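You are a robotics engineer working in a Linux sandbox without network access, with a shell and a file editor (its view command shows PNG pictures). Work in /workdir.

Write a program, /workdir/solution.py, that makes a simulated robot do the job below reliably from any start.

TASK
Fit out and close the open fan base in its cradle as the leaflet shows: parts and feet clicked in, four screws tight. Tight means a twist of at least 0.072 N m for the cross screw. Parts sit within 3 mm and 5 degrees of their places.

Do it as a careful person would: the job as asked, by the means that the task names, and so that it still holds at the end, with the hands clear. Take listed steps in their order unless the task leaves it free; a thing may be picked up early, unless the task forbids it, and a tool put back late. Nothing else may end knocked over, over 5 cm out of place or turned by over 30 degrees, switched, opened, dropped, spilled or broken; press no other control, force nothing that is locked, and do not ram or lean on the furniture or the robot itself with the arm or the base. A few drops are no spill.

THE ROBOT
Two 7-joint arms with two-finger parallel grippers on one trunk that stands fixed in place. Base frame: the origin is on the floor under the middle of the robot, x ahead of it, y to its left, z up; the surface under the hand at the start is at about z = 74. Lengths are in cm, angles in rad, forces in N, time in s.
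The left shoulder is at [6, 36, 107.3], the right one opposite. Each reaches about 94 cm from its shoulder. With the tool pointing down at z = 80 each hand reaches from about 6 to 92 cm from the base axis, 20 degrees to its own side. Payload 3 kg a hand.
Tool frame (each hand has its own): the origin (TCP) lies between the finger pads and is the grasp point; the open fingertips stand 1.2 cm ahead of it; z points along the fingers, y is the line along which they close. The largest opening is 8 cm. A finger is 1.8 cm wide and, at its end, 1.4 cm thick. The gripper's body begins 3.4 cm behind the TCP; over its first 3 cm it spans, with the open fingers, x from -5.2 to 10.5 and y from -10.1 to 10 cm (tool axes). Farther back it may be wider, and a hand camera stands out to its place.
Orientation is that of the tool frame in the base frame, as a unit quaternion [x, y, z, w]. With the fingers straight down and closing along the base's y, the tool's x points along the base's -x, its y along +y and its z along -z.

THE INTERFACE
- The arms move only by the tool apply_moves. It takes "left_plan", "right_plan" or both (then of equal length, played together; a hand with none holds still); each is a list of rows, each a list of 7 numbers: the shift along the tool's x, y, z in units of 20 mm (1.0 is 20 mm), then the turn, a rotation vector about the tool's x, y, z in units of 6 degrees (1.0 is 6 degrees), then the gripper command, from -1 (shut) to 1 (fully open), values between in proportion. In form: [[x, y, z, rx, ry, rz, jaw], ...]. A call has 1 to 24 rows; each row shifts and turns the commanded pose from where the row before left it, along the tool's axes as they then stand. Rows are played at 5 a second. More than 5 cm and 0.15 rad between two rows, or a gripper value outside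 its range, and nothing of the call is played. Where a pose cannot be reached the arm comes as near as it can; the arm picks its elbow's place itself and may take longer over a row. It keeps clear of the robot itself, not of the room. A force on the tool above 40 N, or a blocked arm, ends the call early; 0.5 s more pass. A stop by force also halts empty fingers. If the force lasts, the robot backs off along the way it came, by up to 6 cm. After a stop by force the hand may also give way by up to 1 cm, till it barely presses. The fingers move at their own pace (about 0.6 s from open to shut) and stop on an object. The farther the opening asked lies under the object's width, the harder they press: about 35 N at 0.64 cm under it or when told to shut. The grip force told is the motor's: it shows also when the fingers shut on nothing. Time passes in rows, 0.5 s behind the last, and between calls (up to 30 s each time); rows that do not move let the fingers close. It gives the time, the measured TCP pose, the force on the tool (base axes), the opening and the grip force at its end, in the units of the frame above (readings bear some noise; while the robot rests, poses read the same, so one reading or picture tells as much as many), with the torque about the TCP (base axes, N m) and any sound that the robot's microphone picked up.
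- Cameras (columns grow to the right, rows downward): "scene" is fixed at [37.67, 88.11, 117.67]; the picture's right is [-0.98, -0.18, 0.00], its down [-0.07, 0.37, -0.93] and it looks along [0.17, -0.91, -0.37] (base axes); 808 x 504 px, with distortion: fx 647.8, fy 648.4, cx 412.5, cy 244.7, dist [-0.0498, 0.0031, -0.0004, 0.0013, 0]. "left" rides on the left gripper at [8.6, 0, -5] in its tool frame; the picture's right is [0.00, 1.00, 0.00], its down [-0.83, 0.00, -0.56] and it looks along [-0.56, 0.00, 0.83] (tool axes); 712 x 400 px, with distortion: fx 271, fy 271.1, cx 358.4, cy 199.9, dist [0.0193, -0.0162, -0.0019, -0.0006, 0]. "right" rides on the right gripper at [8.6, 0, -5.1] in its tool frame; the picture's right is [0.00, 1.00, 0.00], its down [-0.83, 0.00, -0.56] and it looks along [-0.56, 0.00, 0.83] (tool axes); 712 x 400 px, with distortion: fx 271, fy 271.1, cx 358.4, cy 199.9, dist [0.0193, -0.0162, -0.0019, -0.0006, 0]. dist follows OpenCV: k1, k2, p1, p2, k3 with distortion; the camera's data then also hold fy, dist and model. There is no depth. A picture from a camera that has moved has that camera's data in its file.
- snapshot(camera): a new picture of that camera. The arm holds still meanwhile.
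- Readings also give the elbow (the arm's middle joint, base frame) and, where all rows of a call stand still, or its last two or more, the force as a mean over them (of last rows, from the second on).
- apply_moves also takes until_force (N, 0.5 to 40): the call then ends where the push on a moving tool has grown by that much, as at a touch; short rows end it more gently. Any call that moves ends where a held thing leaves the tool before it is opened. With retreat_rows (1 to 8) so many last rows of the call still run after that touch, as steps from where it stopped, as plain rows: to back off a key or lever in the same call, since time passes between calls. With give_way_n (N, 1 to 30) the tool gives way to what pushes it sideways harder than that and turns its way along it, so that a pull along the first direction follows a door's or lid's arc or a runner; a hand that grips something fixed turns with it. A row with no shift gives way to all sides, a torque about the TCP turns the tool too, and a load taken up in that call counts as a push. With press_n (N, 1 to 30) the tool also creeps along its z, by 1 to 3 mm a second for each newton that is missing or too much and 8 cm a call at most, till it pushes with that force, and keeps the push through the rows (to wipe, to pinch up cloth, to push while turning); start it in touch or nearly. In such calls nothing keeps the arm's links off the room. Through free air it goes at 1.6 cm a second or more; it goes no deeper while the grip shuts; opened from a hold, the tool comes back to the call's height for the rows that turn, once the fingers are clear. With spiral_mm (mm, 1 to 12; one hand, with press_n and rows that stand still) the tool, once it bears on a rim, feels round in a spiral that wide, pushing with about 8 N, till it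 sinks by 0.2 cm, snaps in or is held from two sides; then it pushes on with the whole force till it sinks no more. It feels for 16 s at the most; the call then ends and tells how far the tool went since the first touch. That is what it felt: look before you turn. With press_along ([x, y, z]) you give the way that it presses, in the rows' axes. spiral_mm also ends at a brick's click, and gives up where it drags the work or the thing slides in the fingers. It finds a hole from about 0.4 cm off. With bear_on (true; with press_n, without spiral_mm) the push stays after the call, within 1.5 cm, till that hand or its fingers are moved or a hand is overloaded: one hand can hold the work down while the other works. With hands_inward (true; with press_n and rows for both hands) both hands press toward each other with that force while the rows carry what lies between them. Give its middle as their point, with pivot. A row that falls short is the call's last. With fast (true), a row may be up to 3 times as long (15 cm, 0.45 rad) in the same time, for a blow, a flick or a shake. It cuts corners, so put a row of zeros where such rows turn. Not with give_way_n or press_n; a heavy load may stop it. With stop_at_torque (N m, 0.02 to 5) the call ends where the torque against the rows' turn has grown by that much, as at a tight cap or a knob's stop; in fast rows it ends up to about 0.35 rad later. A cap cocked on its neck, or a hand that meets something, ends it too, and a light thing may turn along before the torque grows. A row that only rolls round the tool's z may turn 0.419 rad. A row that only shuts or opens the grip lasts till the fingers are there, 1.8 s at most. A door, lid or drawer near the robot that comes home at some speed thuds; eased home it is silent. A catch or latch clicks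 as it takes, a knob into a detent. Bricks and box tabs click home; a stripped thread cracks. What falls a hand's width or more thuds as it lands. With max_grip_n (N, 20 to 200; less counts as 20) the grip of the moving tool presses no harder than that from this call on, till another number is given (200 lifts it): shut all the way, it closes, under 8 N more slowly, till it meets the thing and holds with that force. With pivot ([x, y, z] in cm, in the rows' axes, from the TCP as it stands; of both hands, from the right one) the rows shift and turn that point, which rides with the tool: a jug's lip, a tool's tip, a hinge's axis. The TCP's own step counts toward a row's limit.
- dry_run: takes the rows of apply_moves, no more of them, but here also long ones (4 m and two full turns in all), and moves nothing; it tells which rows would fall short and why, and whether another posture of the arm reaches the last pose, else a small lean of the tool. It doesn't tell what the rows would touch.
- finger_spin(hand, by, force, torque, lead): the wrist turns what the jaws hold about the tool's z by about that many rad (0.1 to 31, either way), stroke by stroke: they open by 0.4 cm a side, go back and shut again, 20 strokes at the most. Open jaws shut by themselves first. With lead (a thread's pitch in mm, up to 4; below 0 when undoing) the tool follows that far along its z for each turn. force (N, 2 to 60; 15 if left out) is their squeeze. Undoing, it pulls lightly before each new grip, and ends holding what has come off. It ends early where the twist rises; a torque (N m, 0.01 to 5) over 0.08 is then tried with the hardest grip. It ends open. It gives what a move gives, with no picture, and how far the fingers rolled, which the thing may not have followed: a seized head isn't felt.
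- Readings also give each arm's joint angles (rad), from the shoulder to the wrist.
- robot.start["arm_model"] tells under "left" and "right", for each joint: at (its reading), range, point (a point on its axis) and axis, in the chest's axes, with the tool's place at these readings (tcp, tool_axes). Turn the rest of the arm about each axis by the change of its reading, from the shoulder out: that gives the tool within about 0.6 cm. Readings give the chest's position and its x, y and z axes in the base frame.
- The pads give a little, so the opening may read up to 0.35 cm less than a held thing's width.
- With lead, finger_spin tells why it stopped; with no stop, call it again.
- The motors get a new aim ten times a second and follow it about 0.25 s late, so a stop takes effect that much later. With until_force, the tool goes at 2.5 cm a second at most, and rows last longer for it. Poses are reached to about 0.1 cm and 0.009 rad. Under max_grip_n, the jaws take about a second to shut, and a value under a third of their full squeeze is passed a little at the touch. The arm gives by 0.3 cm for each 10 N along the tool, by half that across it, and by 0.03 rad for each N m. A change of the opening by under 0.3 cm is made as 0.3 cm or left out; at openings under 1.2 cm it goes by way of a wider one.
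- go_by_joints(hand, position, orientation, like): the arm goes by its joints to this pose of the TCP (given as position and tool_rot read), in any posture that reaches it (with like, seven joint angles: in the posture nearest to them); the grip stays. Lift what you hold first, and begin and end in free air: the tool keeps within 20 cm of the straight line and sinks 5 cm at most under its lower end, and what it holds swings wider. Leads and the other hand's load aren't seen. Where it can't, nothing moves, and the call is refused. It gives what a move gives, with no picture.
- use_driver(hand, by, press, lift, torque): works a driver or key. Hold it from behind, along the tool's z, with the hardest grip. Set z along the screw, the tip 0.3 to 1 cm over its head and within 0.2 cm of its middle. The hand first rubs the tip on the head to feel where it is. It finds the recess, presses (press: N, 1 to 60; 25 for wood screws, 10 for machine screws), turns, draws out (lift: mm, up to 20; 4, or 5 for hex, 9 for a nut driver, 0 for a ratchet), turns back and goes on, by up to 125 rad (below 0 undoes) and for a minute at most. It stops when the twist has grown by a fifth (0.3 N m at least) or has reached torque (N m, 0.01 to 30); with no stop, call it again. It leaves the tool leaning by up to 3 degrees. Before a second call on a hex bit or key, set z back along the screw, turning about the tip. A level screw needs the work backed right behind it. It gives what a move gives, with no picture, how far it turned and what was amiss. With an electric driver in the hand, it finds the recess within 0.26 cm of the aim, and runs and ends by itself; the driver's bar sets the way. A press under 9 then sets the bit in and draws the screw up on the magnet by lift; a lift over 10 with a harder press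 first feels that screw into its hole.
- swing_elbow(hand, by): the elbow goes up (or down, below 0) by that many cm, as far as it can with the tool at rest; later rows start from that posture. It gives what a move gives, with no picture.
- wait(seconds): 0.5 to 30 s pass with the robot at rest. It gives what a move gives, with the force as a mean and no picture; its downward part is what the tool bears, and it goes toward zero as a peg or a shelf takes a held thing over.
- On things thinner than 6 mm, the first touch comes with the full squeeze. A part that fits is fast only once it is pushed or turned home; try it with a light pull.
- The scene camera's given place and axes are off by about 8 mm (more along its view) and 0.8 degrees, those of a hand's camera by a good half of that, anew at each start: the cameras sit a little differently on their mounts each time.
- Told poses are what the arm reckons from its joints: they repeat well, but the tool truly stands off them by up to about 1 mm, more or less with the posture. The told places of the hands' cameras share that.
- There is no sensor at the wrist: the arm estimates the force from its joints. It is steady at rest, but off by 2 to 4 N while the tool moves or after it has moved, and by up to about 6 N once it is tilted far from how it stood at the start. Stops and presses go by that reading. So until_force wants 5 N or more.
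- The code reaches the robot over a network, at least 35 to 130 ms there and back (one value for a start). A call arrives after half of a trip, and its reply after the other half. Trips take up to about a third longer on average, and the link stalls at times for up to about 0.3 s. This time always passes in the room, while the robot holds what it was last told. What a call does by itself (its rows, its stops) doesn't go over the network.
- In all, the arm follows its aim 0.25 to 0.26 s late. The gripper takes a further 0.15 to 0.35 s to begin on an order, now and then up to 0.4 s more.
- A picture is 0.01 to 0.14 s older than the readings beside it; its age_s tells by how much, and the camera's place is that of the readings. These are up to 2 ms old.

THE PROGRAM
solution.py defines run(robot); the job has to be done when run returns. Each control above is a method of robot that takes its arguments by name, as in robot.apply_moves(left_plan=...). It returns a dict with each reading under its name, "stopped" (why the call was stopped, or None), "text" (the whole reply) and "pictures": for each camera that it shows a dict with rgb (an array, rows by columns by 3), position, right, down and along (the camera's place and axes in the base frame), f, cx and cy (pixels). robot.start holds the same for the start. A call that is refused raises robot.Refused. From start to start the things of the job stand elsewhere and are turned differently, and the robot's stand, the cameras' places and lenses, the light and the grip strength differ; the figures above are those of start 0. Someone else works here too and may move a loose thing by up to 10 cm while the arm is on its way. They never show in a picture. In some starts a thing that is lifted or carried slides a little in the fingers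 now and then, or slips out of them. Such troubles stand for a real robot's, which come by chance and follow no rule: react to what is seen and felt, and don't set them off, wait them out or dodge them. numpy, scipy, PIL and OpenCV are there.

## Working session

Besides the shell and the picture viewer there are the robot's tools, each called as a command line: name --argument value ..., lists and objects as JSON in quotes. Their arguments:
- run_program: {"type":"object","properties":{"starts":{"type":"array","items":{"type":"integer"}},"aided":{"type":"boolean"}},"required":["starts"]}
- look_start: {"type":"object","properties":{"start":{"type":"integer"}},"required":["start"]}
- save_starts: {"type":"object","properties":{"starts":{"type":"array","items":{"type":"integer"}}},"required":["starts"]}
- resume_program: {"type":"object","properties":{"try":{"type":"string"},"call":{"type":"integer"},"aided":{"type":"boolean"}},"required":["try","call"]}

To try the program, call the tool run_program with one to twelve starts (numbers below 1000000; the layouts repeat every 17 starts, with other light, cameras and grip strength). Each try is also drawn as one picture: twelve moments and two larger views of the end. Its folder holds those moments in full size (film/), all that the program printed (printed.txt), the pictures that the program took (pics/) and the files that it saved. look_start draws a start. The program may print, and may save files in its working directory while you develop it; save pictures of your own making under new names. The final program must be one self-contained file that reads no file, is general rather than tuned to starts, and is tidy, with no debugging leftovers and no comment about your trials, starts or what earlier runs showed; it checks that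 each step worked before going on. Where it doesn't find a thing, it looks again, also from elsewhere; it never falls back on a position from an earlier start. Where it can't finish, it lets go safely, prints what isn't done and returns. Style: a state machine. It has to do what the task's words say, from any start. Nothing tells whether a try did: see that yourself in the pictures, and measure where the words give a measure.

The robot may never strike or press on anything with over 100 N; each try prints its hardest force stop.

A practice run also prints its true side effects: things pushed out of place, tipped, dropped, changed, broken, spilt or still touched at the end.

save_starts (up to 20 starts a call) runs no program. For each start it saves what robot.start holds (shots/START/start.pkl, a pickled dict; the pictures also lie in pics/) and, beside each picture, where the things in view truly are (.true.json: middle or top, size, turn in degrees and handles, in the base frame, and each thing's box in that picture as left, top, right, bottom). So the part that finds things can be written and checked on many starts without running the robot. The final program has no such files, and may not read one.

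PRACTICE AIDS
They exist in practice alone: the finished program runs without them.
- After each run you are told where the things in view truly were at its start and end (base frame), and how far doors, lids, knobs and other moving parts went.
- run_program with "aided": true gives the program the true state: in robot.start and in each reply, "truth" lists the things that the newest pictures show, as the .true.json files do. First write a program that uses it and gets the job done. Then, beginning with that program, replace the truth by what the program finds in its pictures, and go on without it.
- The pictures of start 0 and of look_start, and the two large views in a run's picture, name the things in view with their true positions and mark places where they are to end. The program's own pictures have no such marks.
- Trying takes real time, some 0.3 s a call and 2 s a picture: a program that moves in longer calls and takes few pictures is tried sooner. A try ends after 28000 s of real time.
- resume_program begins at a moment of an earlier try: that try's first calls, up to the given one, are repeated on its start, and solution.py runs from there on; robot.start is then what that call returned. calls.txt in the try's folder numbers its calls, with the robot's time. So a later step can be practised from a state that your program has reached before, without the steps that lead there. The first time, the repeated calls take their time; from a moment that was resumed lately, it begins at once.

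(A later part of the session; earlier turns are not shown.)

```bash
cd /workdir; ls dev dev/src; wc -l dev/src/*
```

```text
dev:
ba1.pkl
ba1.py
cal.pkl
cr0.pkl
e1.py
e10.py
e11.py
e2.py
e3.py
e4.py
e5.py
e6.py
e7.py
e8.py
e9.py
ed.py
geo.py
l.sh
lay.py
mk.sh
mont.py
off.py
p.py
par.sh
rec.py
src
t1.py
t10.py
t11.py
t12.py
t13.py
t14.py
t15.py
t16.py
t2.py
t3.py
t4.py
t5.py
t6.py
t7.py
t8.py
t9.py
v.py
xlib.py

dev/src:
00_head.py
10_shapes.py
12_models.py
20_see.py
22_spots.py
24_fit.py
26_find.py
30_arm.py
40_plan.py
42_grasp.py
50_hands.py
60_job.py
  102 dev/src/00_head.py
   48 dev/src/10_shapes.py
   86 dev/src/12_models.py
  180 dev/src/20_see.py
   66 dev/src/22_spots.py
   55 dev/src/24_fit.py
  112 dev/src/26_find.py
  267 dev/src/30_arm.py
   62 dev/src/40_plan.py
  138 dev/src/42_grasp.py
  204 dev/src/50_hands.py
  288 dev/src/60_job.py
 1608 total
```

```bash
cd /workdir/dev/src; cat 00_head.py 10_shapes.py 12_models.py
```

```text
"""Fits out and closes the fan base: three parts, the plate, four screws, three feet.

Lengths are in cm and angles in degrees. The file has five layers: the shapes of the things,
seeing, moving, planning, and the state machine that does the job.
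"""
import collections
import copy

import cv2
import numpy as np
from scipy.optimize import least_squares
from scipy.spatial import ConvexHull
from scipy.spatial.transform import Rotation

# ---------------------------------------------------------------------------------- geometry

UP = np.array([0.0, 0.0, 1.0])


def unit(v):
    return v / np.maximum(np.linalg.norm(v, axis=-1, keepdims=True), 1e-9)


def dot(a, b):
    return np.sum(a * b, axis=-1)


def wrap(angle, period=360.0):
    return (angle + period / 2) % period - period / 2


def heading(v):
    return np.degrees(np.arctan2(v[..., 1], v[..., 0]))


def apart(a, b):
    """The level distance between two points."""
    return np.linalg.norm((np.asarray(a) - b)[..., :2], axis=-1)


def at_height(point, z):
    return np.array([point[0], point[1], z])


def rot(axes, *angles):
    return Rotation.from_euler(axes, angles, degrees=True).as_matrix().reshape(3, 3)


def ring(radius, z, count=32):
    a = np.arange(count) * 2 * np.pi / count
    return np.c_[radius * np.cos(a), radius * np.sin(a), np.full(count, z)]


def lattice(*axes):
    """All combinations of the given values, one a row."""
    return np.stack(np.meshgrid(*axes, indexing='ij'), -1).reshape(-1, len(axes)).astype(float)


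def span(low, high, step):
    return np.linspace(low, high, int(np.ceil(abs(high - low) / step - 1e-6)) + 1)


class Pose:
    """A rigid placement. Calling it carries points from its own frame to the outer one."""

    def __init__(self, p=(0, 0, 0), R=None):
        self.p = np.array(p, float)
        self.R = np.eye(3) if R is None else R

    @classmethod
    def level(cls, x, y, yaw, z=0.0):
        return cls((x, y, z), rot('Z', yaw))

    def __call__(self, points):
        return np.asarray(points, float) @ self.R.T + self.p

    def __matmul__(self, other):
        return Pose(self(other.p), self.R @ other.R)

    def inv(self):
        return Pose(-self.p @ self.R, self.R.T)

    def moved(self, shift=(0, 0, 0), turn=(0, 0, 0)):
        """Shifted, and turned about its own origin by a rotation vector (outer axes, rad)."""
        return Pose(self.p + shift, cv2.Rodrigues(np.array(turn, float))[0] @ self.R)

    @property
    def yaw(self):
        return heading(self.R[:, 0])

    @property
    def tilt(self):
        return np.degrees(np.arccos(np.clip(self.R[2, 2], -1, 1)))


class Trouble(Exception):
    """A step did not work; it may be tried again."""


class Slip(Trouble):
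    """A hand has lost its load."""


# ---------------------------------------------------------------------------------- shapes
# The cradle, the base and the plate share one kind of frame: x ahead, y along the base toward
# its flat end, z as in the room.

TABLE = 74.0
BOARD_TOP, HOLDER_TOP, PLATE_TOP, RIM_TOP = 75.2, 75.8, 79.7, 79.9


def slab(x0, x1, y0, y1, z):
    return np.array([[x0, y0, z], [x1, y0, z], [x1, y1, z], [x0, y1, z]], float)


def mirrored(half, z):
    half = np.c_[half, np.full(len(half), z)]
    return np.vstack([half, half[::-1] * [-1, 1, 1]])


def along_edge(polygon, step, outward=0.0):
    """Evenly spaced points along a level convex polygon, moved outward by some distance."""
    closed = np.vstack([polygon, polygon[:1]])
    lengths = np.r_[0, np.cumsum(np.linalg.norm(np.diff(closed, axis=0), axis=1))]
    marks = np.arange(step / 2, lengths[-1], step)
    points = np.column_stack([np.interp(marks, lengths, c) for c in closed.T])
    normals = unit(np.cross(np.diff(closed, axis=0), UP))[np.searchsorted(lengths, marks) - 1]
    return points + outward * normals * np.sign(dot(normals, points - polygon.mean(0)))[:, None]


DOTS = lattice([-7, 7], [-12.5, 12.5], [75.24])
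SCREW_RACK = lattice([-5.5, -1.5, 2.5, 6.5], [-19.31], [HOLDER_TOP])
FOOT_RACK = lattice([-4.5, 0.5, 5.5], [-22.92], [HOLDER_TOP])
BOSSES = np.array([(-2.5, 10.12, 79.57), (2.0, -9.4, 79.57), (2.5, 10.12, 79.57), (-2.0, -9.4, 79.57)])
SCREW_HOLES = BOSSES * [1, 1, 0]                                             # z = 0 is the plate's top
FOOT_HOLES = np.array([(0, 8.32, 0), (3.6, -5.5, 0), (-3.6, -5.5, 0)])
PLATE_HOLES = np.vstack([SCREW_HOLES, FOOT_HOLES])

RIM = mirrored([(3.1, 11.63), (3.7, 11.45), (4.15, 10.95), (5.95, 7.4), (6.35, 6.1), (6.45, 4.8), (6.4, 0.5),
                (6.05, -5.2), (5.7, -7), (5.15, -8.65), (4.3, -9.8), (3.2, -10.85), (1.6, -11.55), (0.5, -11.65)], RIM_TOP)
BOARD = slab(-8.7, 8.7, -14, 14, BOARD_TOP)
HOLDER = slab(-7.5, 8.5, -24.7, -17.4, HOLDER_TOP)
HOLLOW = along_edge(RIM, 1.0, -1.6) * [1, 1, 0] + 77.6 * UP
PLATE_EDGE = along_edge(RIM, 1.0, -0.42) * [1, 1, 0]
FIXTURES = [BOARD, HOLDER, *(hole + ring(0.5, -0.6) for hole in SCREW_RACK),
            slab(-1.9, 1.9, -13.8, 13.8, 78.5), slab(-8.5, 8.5, 2.3, 5.6, 78.5), slab(-8.5, 8.5, -6.2, -2.9, 78.5), RIM,
            slab(-9, 15, -46, -40.7, 76.2), slab(-12, 16, -75, -46, 83),     # the motor kit
            slab(-45, 50, 34.5, 60, 84), slab(-12, 16, 39, 60, 95)]            # the side table with its bottles
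LEAFLETS = [(26, -20, 20), (21, -75, -39)]                                   # lower edge, from y, to y



def box(x, y, z, centre=(0, 0, 0), round_by=0.0):
    """The corners of a box of the given size, or points on its rounded corners."""
    corner = unit(lattice(*[[0, 1, 2.4]] * 3)[1:]) * round_by + np.array([x, y, z]) / 2 - round_by
    return np.unique((corner[:, None] * lattice(*[[-1, 1]] * 3)).reshape(-1, 3).round(6), axis=0) + centre


def lathe(*profile, at=(0, 0, 0), count=24):
    """A convex turned piece with a profile of (radius, z)."""
    return np.vstack([ring(radius, z, count) for radius, z in profile]) + at


def disc(radius, at, count=12):
    return lathe((radius, 0), (radius, 0.003), at=at, count=count)


class Shape:
    """A thing as convex pieces, cut up into short edges. Its z points up when it is in its place.

    Marks are flat pieces that hide nothing. Turns are the ways in which it may lie, as angles about
    z, x and y. The cue is the look by which it is first noticed.
    """

    def __init__(self, name, cue, pieces, marks=(), turns=(), step=0.25):
        self.name, self.cue, self.pieces = name, cue, pieces
        self.turns = [rot('ZXY', *angles) for angles in turns]
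        hulls = [ConvexHull(points) for points in [*pieces, *marks]]
        self.planes = [np.unique(hull.equations.round(4), axis=0) for hull in hulls[:len(pieces)]]
        self.corners = np.vstack(pieces)
        self.radius = np.linalg.norm(self.corners, axis=1).max()
        self.width = np.ptp(self.corners[:, 0])
        self.tip = self.corners[:, 2].min() * UP
        rows = []
        for hull in hulls:
            normals = hull.equations[:, :3]
            for face, k in np.argwhere(hull.neighbors > np.arange(len(normals))[:, None]):
                other = hull.neighbors[face, k]
                a, b = hull.points[np.delete(hull.simplices[face], k)]
                count = int(np.linalg.norm(b - a) / step + 0.9)
                if normals[face] @ normals[other] < 0.9999:
                    rows += [(a + (b - a) * (i + 0.5) / count, (b - a) / count, normals[face], normals[other])
                             for i in range(count)]
        self.points, self.edges, *self.faces = np.array(rows).transpose(1, 0, 2)

    def outline(self, view, pose):
        """The edges that a view shows: their points, their normals in the picture, their weights."""
        rays = pose.inv()(view.camera.p) - self.points
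        one, other = (dot(rays, normals) > 0 for normals in self.faces)
        weights = (one ^ other) + 0.5 * (one & other & (dot(*self.faces) < 0.75))
        shown = np.flatnonzero(weights)
        for planes in self.planes:
            height = self.points[shown] @ planes[:, :3].T + planes[:, 3] + 0.004
            climb = rays[shown] @ planes[:, :3].T + 1e-12
            enter = np.where(climb < 0, -height / climb, 0).max(1, initial=0)
            shown = shown[enter > np.where(climb > 0, -height / climb, 1).min(1)]
        points = pose(self.points[shown])
        along = view.project(points + self.edges[shown] @ pose.R.T) - view.project(points)
        return points, unit(along[:, ::-1] * [1, -1]), weights[shown] * np.linalg.norm(along, axis=1)


YAWS = np.arange(0, 360, 12)
CAPACITOR = Shape('capacitor', 'yellow',
                  [box(1.96, 3.72, 1.76, round_by=0.42)] + [box(0.3, 0.7, 0.06, (x, -2.22, 0)) for x in (-0.4, 0.4)],
                  turns=lattice(YAWS, [0], [0]))
SWITCH = Shape('switch', 'grey', [box(2.92, 3.3, 2.0)],
               [disc(0.28, at) for at in lattice([-1, 1], [-1.2, 1.2], [1.11])]
               + [disc(0.7, (0, 0, 1.15), 6) @ rot('Z', 30), disc(0.3, (0, 0, 1.15))],
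               turns=lattice(YAWS[:15], [0], [0]))
TERMINAL = Shape('terminal block', 'brown',
                 [box(3.57, 1.97, 1.76)] + [box(0.06, 1.97, 0.2, (x, 0, 0.98)) for x in (-0.6, 0.6)],
                 [disc(0.24, at) for at in lattice([-1.2, 0, 1.2], [-0.5, 0.5], [0.96])],
                 turns=lattice(YAWS[:15], [0], [0]))
FOOT = Shape('foot', 'black', [lathe((0.9, -0.7), (0.76, 0.7)), lathe((0.2, -0.7), (0.2, -1.0), (0.1, -1.15), count=12)],
             turns=[(0, 0, 0), (0, 180, 0), *lattice(YAWS[::2], [32, 95, 140], [0])], step=0.2)
SCREW = Shape('screw', 'glint', [lathe((0.41, 0.3), (0.41, 0.7), (0.35, 0.78)), lathe((0.24, 0.3), (0.24, -0.78), count=12)],
              [disc(0.26, (0, 0, 0.78), 16)], turns=[(0, 0, 0), (0, 180, 0), *lattice(YAWS, [80], [0])], step=0.12)
SCREW_HEAD = Shape('screw head', 'glint', SCREW.pieces[:1], [disc(0.26, (0, 0, 0.78), 16)], step=0.12)
PLATE = Shape('plate', 'pale', [np.vstack([PLATE_EDGE, PLATE_EDGE - 0.1 * UP]), box(2.8, 3.2, 1.2, (0, 0.45, 0.6))],
              [disc(0.28, at) for at in PLATE_HOLES], turns=lattice(np.arange(0, 360, 4), [0], [0]), step=0.5)
DRIVER = Shape('screwdriver', 'red',
               [lathe((0.7, 9.2), (1.15, 8.9), (1.5, 8.3), (1.62, 7.4)),
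                lathe((1.62, 7.4), (1.58, 4.3), (1.45, 2.8), (1.22, 1.2)),
                lathe((1.22, 1.2), (1.3, -0.4), (1.15, -0.9), (0.85, -1.2)),
                lathe((0.27, -1.2), (0.27, -9.8), count=12), lathe((0.27, -9.8), (0.27, -10.6), (0.06, -11.2), count=12)],
               turns=lattice(np.arange(0, 360, 4), [90], [0]), step=0.4)
```

```bash
cd /workdir/dev/src; cat 20_see.py 22_spots.py 24_fit.py 26_find.py
```

```text
# ---------------------------------------------------------------------------------- seeing

CAMERA = Pose((8.62, 0, -5.05), rot('YZ', -34.22, 90))       # in its hand's frame; axes: right, down, along


def ramp(value, zero, one):
    return np.clip((value - zero) / (one - zero), 0, 1)


def blurred(image, sigma):
    return cv2.GaussianBlur(image, (0, 0), sigma)


def hues(image):
    """Two measures of colour that do not depend on brightness: green over red, green over blue."""
    logs = np.log(image + 4)
    return logs[..., 1] - logs[..., 0], logs[..., 1] - logs[..., 2]


def sample(image, pixels, outside=0.0):
    flat = np.asarray(pixels, np.float32).reshape(-1, 2)
    padded = np.pad(flat, ((0, 256 - len(flat) % 256), (0, 0))).reshape(-1, 256, 2)
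    values = cv2.remap(image, padded, None, cv2.INTER_LINEAR, borderValue=(outside,) * 4)
    return values.reshape(-1, *image.shape[2:])[:len(flat)].reshape(np.shape(pixels)[:-1] + image.shape[2:])


class View:
    """A picture from a hand's camera, balanced so that the green bench has its usual colour."""
    BENCH = np.array([75, 90, 70], np.float32)

    def __init__(self, picture, arm):
        self.arm, self.width = arm, arm.width
        axes = np.column_stack([picture['right'], picture['down'], picture['along']])
        self.told = Pose(picture['position'] - arm.skew, Rotation.from_matrix(axes).as_matrix())
        self.tool = self.told @ CAMERA.inv()
        self.focal = np.array([picture['f'], picture.get('fy', picture['f'])])
        self.centre = np.array([picture['cx'], picture['cy']])
        self.dist = np.array(picture.get('dist', np.zeros(5)), float)
        raw = np.asarray(picture['rgb'], np.float32)
        small = cv2.resize(raw, None, fx=0.125, fy=0.125, interpolation=cv2.INTER_AREA)
        over_red, over_blue = hues(small)
        bench = small[(over_red > 0.1) & (over_blue > 0.08)]
        if len(bench) > 300:
            arm.gain = self.BENCH / np.median(bench, axis=0)
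        self.image = raw * arm.gain
        self.size = np.array(raw.shape[1::-1])
        self.ground = None
        self.cache = {}

    @property
    def camera(self):
        return self.told @ self.arm.mount

    def in_frame(self, frame):
        """The same picture, placed in another frame."""
        twin = copy.copy(self)
        twin.told, twin.tool, twin.ground = frame.inv() @ self.told, frame.inv() @ self.tool, None
        return twin

    def project(self, points):
        c = self.camera.inv()(points)
        depth = np.maximum(c[..., 2], 0.01)
        x, y = c[..., 0] / depth, c[..., 1] / depth
        k1, k2, p1, p2, k3 = self.dist
        r2 = np.minimum(x * x + y * y, 2.8)
        bulge = 1 + r2 * (k1 + r2 * (k2 + r2 * k3)) + np.clip(2 * p1 * y + 2 * p2 * x, -0.05, 0.05)
        return np.stack([x * bulge + p2 * r2, y * bulge + p1 * r2], -1) * self.focal + self.centre

    def scale(self, point):
        """Pixels to the cm at a point."""
        return self.focal[0] / max(self.camera.inv()(point)[2], 1)

    def cached(self, key, make):
        if key not in self.cache:
            self.cache[key] = make()
        return self.cache[key]

    def tint(self, name):
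        """For each pixel, from 0 to 1, how well it has the named colour."""
        def make():
            image = blurred(self.image, 1.2)
            (u, v), light = hues(image), image.mean(-1)
            return {'green': lambda: ramp(u, 0.05, 0.12) * ramp(v, 0.08, 0.16),
                    'brown': lambda: ramp(u, -0.1, -0.2) * ramp(v, 0.12, 0.2) * ramp(v, 0.65, 0.5),
                    'red': lambda: ramp(u, -0.35, -0.55) * ramp(v, 0.35, 0.2),
                    'yellow': lambda: ramp(v, 0.5, 0.8) * ramp(u, 0.12, 0.02) * ramp(u, -0.5, -0.35),
                    'grey': lambda: ramp(u + v, 0.3, 0.18) * ramp(u, -0.2, -0.1) * ramp(np.abs(v - 0.05), 0.25, 0.17),
                    'black': lambda: self.tint('grey') * ramp(light, 100, 70),
                    'pale': lambda: ramp(u, 0.11, 0.04) * ramp(u, -0.18, -0.1) * ramp(v, 0.38, 0.28) * ramp(light, 55, 80),
                    'glint': lambda: ramp(blurred(self.tint('grey'), 3), 0.02, 0.3) * 1.5 * (
                        blurred(np.linalg.norm(self.grain(0), axis=-1), 3.5) - np.linalg.norm(self.grain(3.5), axis=-1)),
                    }[name]().astype(np.float32)
        return self.cached(name, make)

    @property
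    def slopes(self):
        """The slopes of the colours along the rows and the columns; hue counts more than brightness."""
        def make():
            logs = np.sqrt(blurred(self.image, 0.8) + 10)
            logs = logs + 2 * blurred(logs - logs.mean(-1, keepdims=True), 0.6)
            return [cv2.Sobel(logs, cv2.CV_32F, *order, scale=1 / 8) for order in ((1, 0), (0, 1))]
        return self.cached('slopes', make)

    @property
    def noise(self):
        """The squared slope from which on an edge is believed."""
        return self.cached('noise', lambda: 0.004 + 3 * float(np.median(sum(dot(s, s) for s in self.slopes)[::3, ::3])))

    def grain(self, blur):
        """For each pixel the direction of its edge, as a vector of twice that angle, long if it is clear."""
        def make():
            if blur:
                return blurred(self.grain(0), blur)
            x, y = self.slopes
            xx, yy = dot(x, x), dot(y, y)
            return np.dstack([xx - yy, 2 * dot(x, y)]) / (xx + yy + self.noise)[..., None]
        return self.cached(('grain', blur), make)

    def cover(self, solids, grow):
        """A mask that is 0 where convex solids stand in the picture, widened by some pixels."""
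        mask = np.ones(self.size[::-1], np.float32)
        for points in solids:
            pixels = np.clip(self.project(points), -5000, 5000)
            cv2.fillConvexPoly(mask, cv2.convexHull(np.round(pixels).astype(np.int32)), 0)
        return cv2.erode(mask, np.ones((2 * grow + 1,) * 2, np.uint8), borderValue=0)

    @property
    def clear(self):
        """A mask of the pixels that the hand's own fingers leave free."""
        def make():
            pad = lattice([-0.9, 0.9], [0, 1.5], [-0.7, 1.2])
            stem = np.vstack([lattice([-0.9, 0.9], [0.9, 1.6], [-0.6]), lattice([-1.1, 1.1], [1.7, 2.9], [-3.4])])
            return self.cover([self.tool((part + [0, self.width / 2, 0]) * [1, side, 1])
                               for part in (pad, stem) for side in (1, -1)], 4)
        return self.cached('clear', make)

    def sees(self, points):
        pixels = self.project(points)
        inside = np.all((pixels > 4) & (pixels < self.size - 5), axis=-1)
        between = np.abs(self.tool.inv()(points)[..., 1]) < self.width / 2 - 0.05
        return (sample(self.clear, pixels) > 0.99) | (inside & between)

    def shows(self, points):
        """Like sees, but what stands on the bench hides points too."""
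        if self.ground is None:
            return self.sees(points)
        sight = points[..., None, :] + unit(self.camera.p - points)[..., None, :] * span(0.8, 9, 0.6)[:, None]
        return self.sees(points) & (self.ground.gap(sight).min(-1) > 0)


def match_colours(views, patches, poses):
    """The (x, y, yaw) at which patches (points, colour) show their colours best, and how well."""
    R = Rotation.from_euler('Z', poses[:, 2:], degrees=True).as_matrix()
    score = np.zeros(len(poses))
    for points, colour in patches:
        placed = points @ R.transpose(0, 2, 1) + (poses * [1, 1, 0])[:, None]
        hits, seen = 0, 0.2 * len(points)
        for view in views:
            pixels = view.project(placed)
            clear = sample(view.clear, pixels)
            hits, seen = hits + dot(sample(view.tint(colour), pixels), clear), seen + clear.sum(1)
        score += hits / seen / len(patches)
    return poses[score.argmax()], score.max()


def search_colours(views, patches, centre, ranges):
    """match_colours from coarse to fine, within ranges of (x, y, yaw) round a centre."""
    for steps in ((1.5, 1.5, 10), (0.6, 0.6, 3), (0.2, 0.2, 1)):
        poses = centre + lattice(*(span(-r, r, s) for r, s in zip(ranges, steps)))
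        (centre, score), ranges = match_colours(views, patches, poses), 1.2 * np.array(steps)
    return Pose.level(*centre), score


def find_cradle(views):
    patches = [(along_edge(RIM, 2.5, -0.6), 'pale'),
               (np.vstack([along_edge(BOARD, 2.5, -0.6), along_edge(HOLDER, 2.5, -0.6)]), 'brown'),
               (np.vstack([along_edge(BOARD, 2.5, 1.0), along_edge(HOLDER, 2.5, 1.0)]), 'green')]
    return search_colours(views, patches, np.array([60.0, 0, 0]), (18, 27, 30))



# Round marks: the colour channel that shows them best, the patch's half size, discs (radius, brightness).
SPOTS = {'boss': (0, 0.4, [(0.22, -1)]), 'dot': (2, 0.6, [(0.35, 1)]),
         'hole': (0, 0.48, [(0.22, -1)]), 'eye': (0, 0.48, [(0.28, -1)])}


def find_spot(view, kind, frame, point, radius):
    """Where a round mark is that lies flat in a frame near a point, or None."""
    channel, half, discs = SPOTS[kind]
    cell = 0.04
    n, m = round(half / cell), round((half + radius) / cell)
    distance = np.hypot(*np.mgrid[-n:n + 1, -n:n + 1]) * cell
    blur = max(0.08, 1.5 / view.scale(frame(point)))
    template = sum(light * np.clip((r - distance) / blur + 0.5, 0, 1) for r, light in discs)
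    steps = np.arange(-m, m + 1) * cell
    patch = sample(view.image, view.project(frame(point + lattice(steps, steps, [0]))))[:, channel]
    match = cv2.matchTemplate(patch.reshape(len(steps), -1), template.astype(np.float32), cv2.TM_CCOEFF_NORMED)
    i, j = np.unravel_index(match.argmax(), match.shape)
    if match[i, j] < 0.75 or min(i, j) == 0 or max(i, j) == len(match) - 1:
        return None
    fine = [(a - c) / (2 * (a - 2 * b + c) - 1e-9) for a, b, c in (match[i - 1:i + 2, j], match[i, j - 1:j + 2])]
    found = point + np.r_[steps[[i + n, j + n]] + cell * np.array(fine), 0]
    return frame(found) if view.sees(frame(found + ring(half, 0, 6))).all() else None


def find_spots(views, kind, frame, points, radius):
    """(view, points, pixels) for each view that shows some of the marks."""
    sightings = []
    for view in views:
        pairs = [(p, find_spot(view, kind, frame, p, radius)) for p in points[view.sees(frame(points))]]
        pairs = [(p, view.project(found)) for p, found in pairs if found is not None]
        if pairs:
            sightings.append((view, *map(np.array, zip(*pairs))))
    return sightings


def misses(sightings, frame):
    return np.vstack([np.zeros((0, 2))] + [v.project(frame(points)) - pixels for v, points, pixels in sightings])


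def solve(errors, doubts):
    """Robust least squares for corrections of about the size of the doubts. Also counts the good marks."""
    fit = least_squares(lambda x: np.r_[errors(x * doubts).ravel(), 0.2 * x], np.zeros(len(doubts)),
                        loss='soft_l1', f_scale=0.4, xtol=1e-4, ftol=1e-5)
    return fit.x * doubts, np.sum(np.linalg.norm(errors(fit.x * doubts), axis=1) < 1.2)


def slid(frame, x, y, turn):
    return frame.moved((x, y, 0), (0, 0, turn))


def calibrate(arm, views, cradle):
    """Finds how the hand's camera sits on its mount, together with the cradle's and the base's place."""
    base = cradle
    for radius in (2.0, 0.7, 0.3):
        fixed = (find_spots(views, 'dot', cradle, DOTS, radius)
                 + find_spots(views, 'hole', cradle, np.vstack([SCREW_RACK, FOOT_RACK]), radius))
        bosses, mount = find_spots(views, 'boss', base, BOSSES, radius), arm.mount

        def errors(x):
            arm.mount = mount.moved(x[:3], x[3:6])
            return np.vstack([misses(fixed, slid(cradle, *x[6:9])), misses(bosses, slid(base, *x[9:]))])
        x, good = solve(errors, np.r_[[0.5] * 3, [0.01] * 3, [1, 1, 0.05] * 2])
        cradle, base = slid(cradle, *x[6:9]), slid(base, *x[9:])
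    return cradle, base, good


def agreement(view, pixels, normals, blur):
    """From -1 to 1, how well the picture has edges with these normals at these pixels."""
    x, y = normals.T
    return dot(sample(view.grain(blur), pixels), np.c_[x * x - y * y, 2 * x * y])


def rate(shape, views, pose, shifts=np.zeros((1, 3)), blur=0.0):
    """How well the pictures show the shape at a pose, for each of some shifts of it."""
    total, weight = np.zeros(len(shifts)), 10.0
    for view in views:
        points, normals, weights = shape.outline(view, pose)
        weights = weights * view.shows(points)
        pixels = view.project(points) + (view.project(pose.p + shifts) - view.project(pose.p))[:, None]
        total += agreement(view, pixels, normals, blur) @ weights
        weight += weights.sum()
    return total / weight


def edge_offsets(view, pixels, normals, reach):
    """How far along each normal the strongest edge lies, in pixels, and how clear it is."""
    steps = span(-reach - 1, reach + 1, 0.5)
    slopes = [sample(s, pixels[:, None] + normals[:, None] * steps[:, None]) for s in view.slopes]
    strength = np.sum((slopes[0] * normals[:, :1, None] + slopes[1] * normals[:, 1:, None]) ** 2, axis=-1)
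    left, middle, right = strength[:, :-2], strength[:, 1:-1], strength[:, 2:]
    merit = np.sqrt(middle) * (middle > left) * (middle >= right) * np.exp(-1.5 * (steps[1:-1] / reach) ** 2)
    best = np.arange(len(pixels)), merit.argmax(1)
    fine = (left - right)[best] / (2 * np.minimum((left - 2 * middle + right)[best], -1e-12))
    clear = middle[best] / (middle[best] + view.noise) * (merit[best] > 0)
    return steps[1:-1][best[1]] + np.clip(fine, -1, 1) * (steps[1] - steps[0]), clear


def refine(shape, views, pose, doubts, prior=None, reaches=(4, 4, 3, 2, 2, 1.5)):
    """Draws the shape's outline onto the pictures' edges. Doubts say how far it may leave the prior pose."""
    prior, doubts = prior or pose, np.array(doubts, float) * np.r_[1, 1, 1, np.radians([1, 1, 1])]
    for reach in reaches:
        rows, gaps, trust = [], [], []
        for view in views:
            points, normals, weights = shape.outline(view, pose)
            pixels = view.project(points)
            offsets, clear = edge_offsets(view, pixels, normals, reach)
            pull = np.column_stack([dot(view.project(points + e) - pixels, normals) for e in np.eye(3) / 100]) * 100
            rows.append(np.c_[pull, np.cross(points - pose.p, pull)])
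            gaps.append(offsets)
            trust.append(weights * clear * view.shows(points) / 5)
        rows, gaps, trust = map(np.concatenate, (rows, gaps, trust))
        back = np.r_[prior.p - pose.p, Rotation.from_matrix(prior.R @ pose.R.T).as_rotvec()]
        step = np.zeros(6)
        for scale in (reach, reach / 2, reach / 3):
            w = trust / (1 + ((gaps - rows @ step) / scale) ** 2)
            step = np.linalg.solve(rows.T @ (rows * w[:, None]) + np.diag(doubts ** -2),
                                   rows.T @ (w * gaps) + back / doubts ** 2)
        pose = pose.moved(step[:3], step[3:])
    return pose


# Scores of a sighting: beyond doubt even from afar, good enough from close by, worth a closer look.
SURE, SEEN, MAYBE = 0.56, 0.42, 0.2


class Thing:
    """A loose thing: its shape, where it was last seen, and how sure that sighting was."""

    def __init__(self, shape, pose, score):
        self.shape, self.pose, self.score = shape, pose, score

    @property
    def solids(self):
        return [self.pose(piece) for piece in self.shape.pieces]

    def covers(self, point, margin):
        hulls = (cv2.convexHull(np.float32(solid[:, :2])) for solid in self.solids)
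        return any(cv2.pointPolygonTest(hull, tuple(point[:2]), True) > -margin for hull in hulls)


def locate(shape, views, ground, near, radius, others=(), tries=4):
    """The likeliest way in which the shape lies on the ground near a point, where no other thing is."""
    blur = 1.0 if radius < 1.2 else 2.0
    step = (1.2 + blur) / max(view.scale(near) for view in views)
    spots = near + lattice(*[span(-radius, radius, step)] * 2, [0])
    for other in others:
        spots = spots[(apart(spots, other.pose.p) > 0.7 * other.shape.width) | (apart(spots, near) < step)]
    spots[:, 2] -= ground.gap(spots)
    middle = np.median(spots, axis=0)
    guesses = []
    for R in shape.turns:
        pose = Pose(middle - UP * (shape.corners @ R[2]).min(), R)
        scores = rate(shape, views, pose, spots - middle, blur)
        guesses.append((scores.max(), pose.moved(spots[scores.argmax()] - middle)))
    guesses.sort(key=lambda guess: -guess[0])
    poses = [refine(shape, views, pose, (0.5, 0.5, 0.05, 2, 2, 15))
             for score, pose in guesses[:tries] if score >= 0.6 * guesses[0][0] - 0.01]
    return max((Thing(shape, pose, rate(shape, views, pose)[0]) for pose in poses), key=lambda thing: thing.score)


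def recheck(shape, views, pose, doubts):
    """The shape near a pose where it is expected; doubts in cm and degrees."""
    shifts = lattice(*(span(-2 * d, 2 * d, 0.1) if d > 0.05 else [0] for d in doubts[:3]))
    start = pose.moved(shifts[rate(shape, views, pose, shifts, 1.0).argmax()])
    pose = refine(shape, views, start, doubts, pose, reaches=(3, 2, 2, 1.5))
    return Thing(shape, pose, rate(shape, views, pose)[0])


def follow_load(load, view, height_known=False):
    """How a thing sits in the fingers now. A slide is believed only where it fits clearly better."""
    frame = Pose(view.tool.p, rot('Z', heading(view.tool.R[:, 1]) - 90))
    shape, views = load.shape, [view.in_frame(frame)]
    hand = views[0].tool
    stayed = recheck(shape, views, hand @ load.pose, (0.08, 0.08, 0.01, 0.2, 0.3, 0.3))
    shifts = lattice(span(-0.9, 0.9, 0.1), [0], [0] if height_known else span(-0.8, 0.8, 0.1))
    pivot = Pose(hand((0, 0, 0.3)) if shape is DRIVER else stayed.pose.p)
    guesses = []
    for pitch in span(-40, 40, 1) if shape is DRIVER else span(-12, 12, 2):
        pose = pivot @ Pose(R=rot('Y', pitch)) @ pivot.inv() @ stayed.pose
        scores = rate(shape, views, pose, shifts, 1.0)
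        guesses.append((scores.max() - abs(pitch) / 500, pose.moved(shifts[scores.argmax()])))
    poses = [refine(shape, views, pose, (0.3, 0.05, 0.01 if height_known else 0.3, 0.2, 4, 0.3), reaches=(3, 2, 2, 1.5))
             for _, pose in sorted(guesses, key=lambda guess: -guess[0])[:3]]
    slid_to = max((Thing(shape, pose, rate(shape, views, pose)[0]) for pose in poses), key=lambda thing: thing.score)
    best = slid_to if slid_to.score > stayed.score + 0.07 else stayed
    return Thing(shape, hand.inv() @ best.pose, best.score)


class Survey:
    """Several pictures of the bench, searched together for loose things."""
    CELL = 0.3

    def __init__(self, views, cradle, closed):
        self.views, self.cradle, self.closed = views, cradle, closed
        ground = Ground(cradle, closed)
        xs, ys = np.arange(-26, 26.5, self.CELL), np.arange(-40, 32, self.CELL)
        self.grid = cradle(lattice(xs, ys, [0])).reshape(len(xs), len(ys), 3)
        self.grid[..., 2] -= ground.gap(self.grid)
        self.layers = []
        for points in (self.grid + 0.4 * UP, self.grid + 1.2 * UP, self.grid + 2.4 * UP):
            for view in views:
                view.ground = ground
            weights = np.array([v.shows(points) * (25 / np.linalg.norm(points - v.camera.p, axis=-1)) ** 3 for v in views])
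            self.layers.append(([np.float32(v.project(points)) for v in views], weights / (weights.sum(0) + 0.1)))

    def peaks(self, shape):
        """The places that look like the shape in all pictures, the likeliest first."""
        heat = np.max([sum(np.sqrt(np.maximum(sample(view.tint(shape.cue), p), 0)) * w
                           for view, p, w in zip(self.views, *layer)) ** 2 for layer in self.layers], axis=0)
        heat *= self.grid[..., 2] < (HOLDER_TOP if shape in (SCREW, FOOT) else TABLE) + 0.1
        sigma = 0.25 * shape.width / self.CELL
        heat = blurred(np.float32(heat), sigma) - 0.8 * blurred(np.float32(heat), 4 * sigma)
        top = (heat == cv2.dilate(heat, np.ones((7, 7), np.uint8))) & (heat > 0.12)
        return self.grid[top][np.argsort(-heat[top])]

    def find(self, shape, count, known):
        """Candidates for some things of a shape besides the known things, the likeliest first."""
        ground = Ground(self.cradle, self.closed, [solid for thing in known if thing.shape is PLATE for solid in thing.solids])
        others = [thing for thing in known if thing.shape is not PLATE]
        peaks = [p for p in self.peaks(shape) if not any(thing.covers(p, 0.3) for thing in others)]
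        found = []
        for peak in peaks[:count + (16 if shape is SCREW else 10)]:
            if sum(thing.score > SURE for thing in found) >= count:
                break
            views = [v for v in self.views if v.shows(peak + ring(0.3, 0.8, 4)).all()]
            views.sort(key=lambda v: np.linalg.norm(v.camera.p - peak))
            if views and not any(thing.score > SURE and thing.covers(peak, 0.5) for thing in found):
                found.append(locate(shape, views[:5], ground, peak, 0.6 + 0.12 * shape.width))
        found.sort(key=lambda thing: -thing.score)
        return [thing for i, thing in enumerate(found)
                if not any(other.covers(thing.pose.p, 0.3) for other in found[:i] + others)]
```

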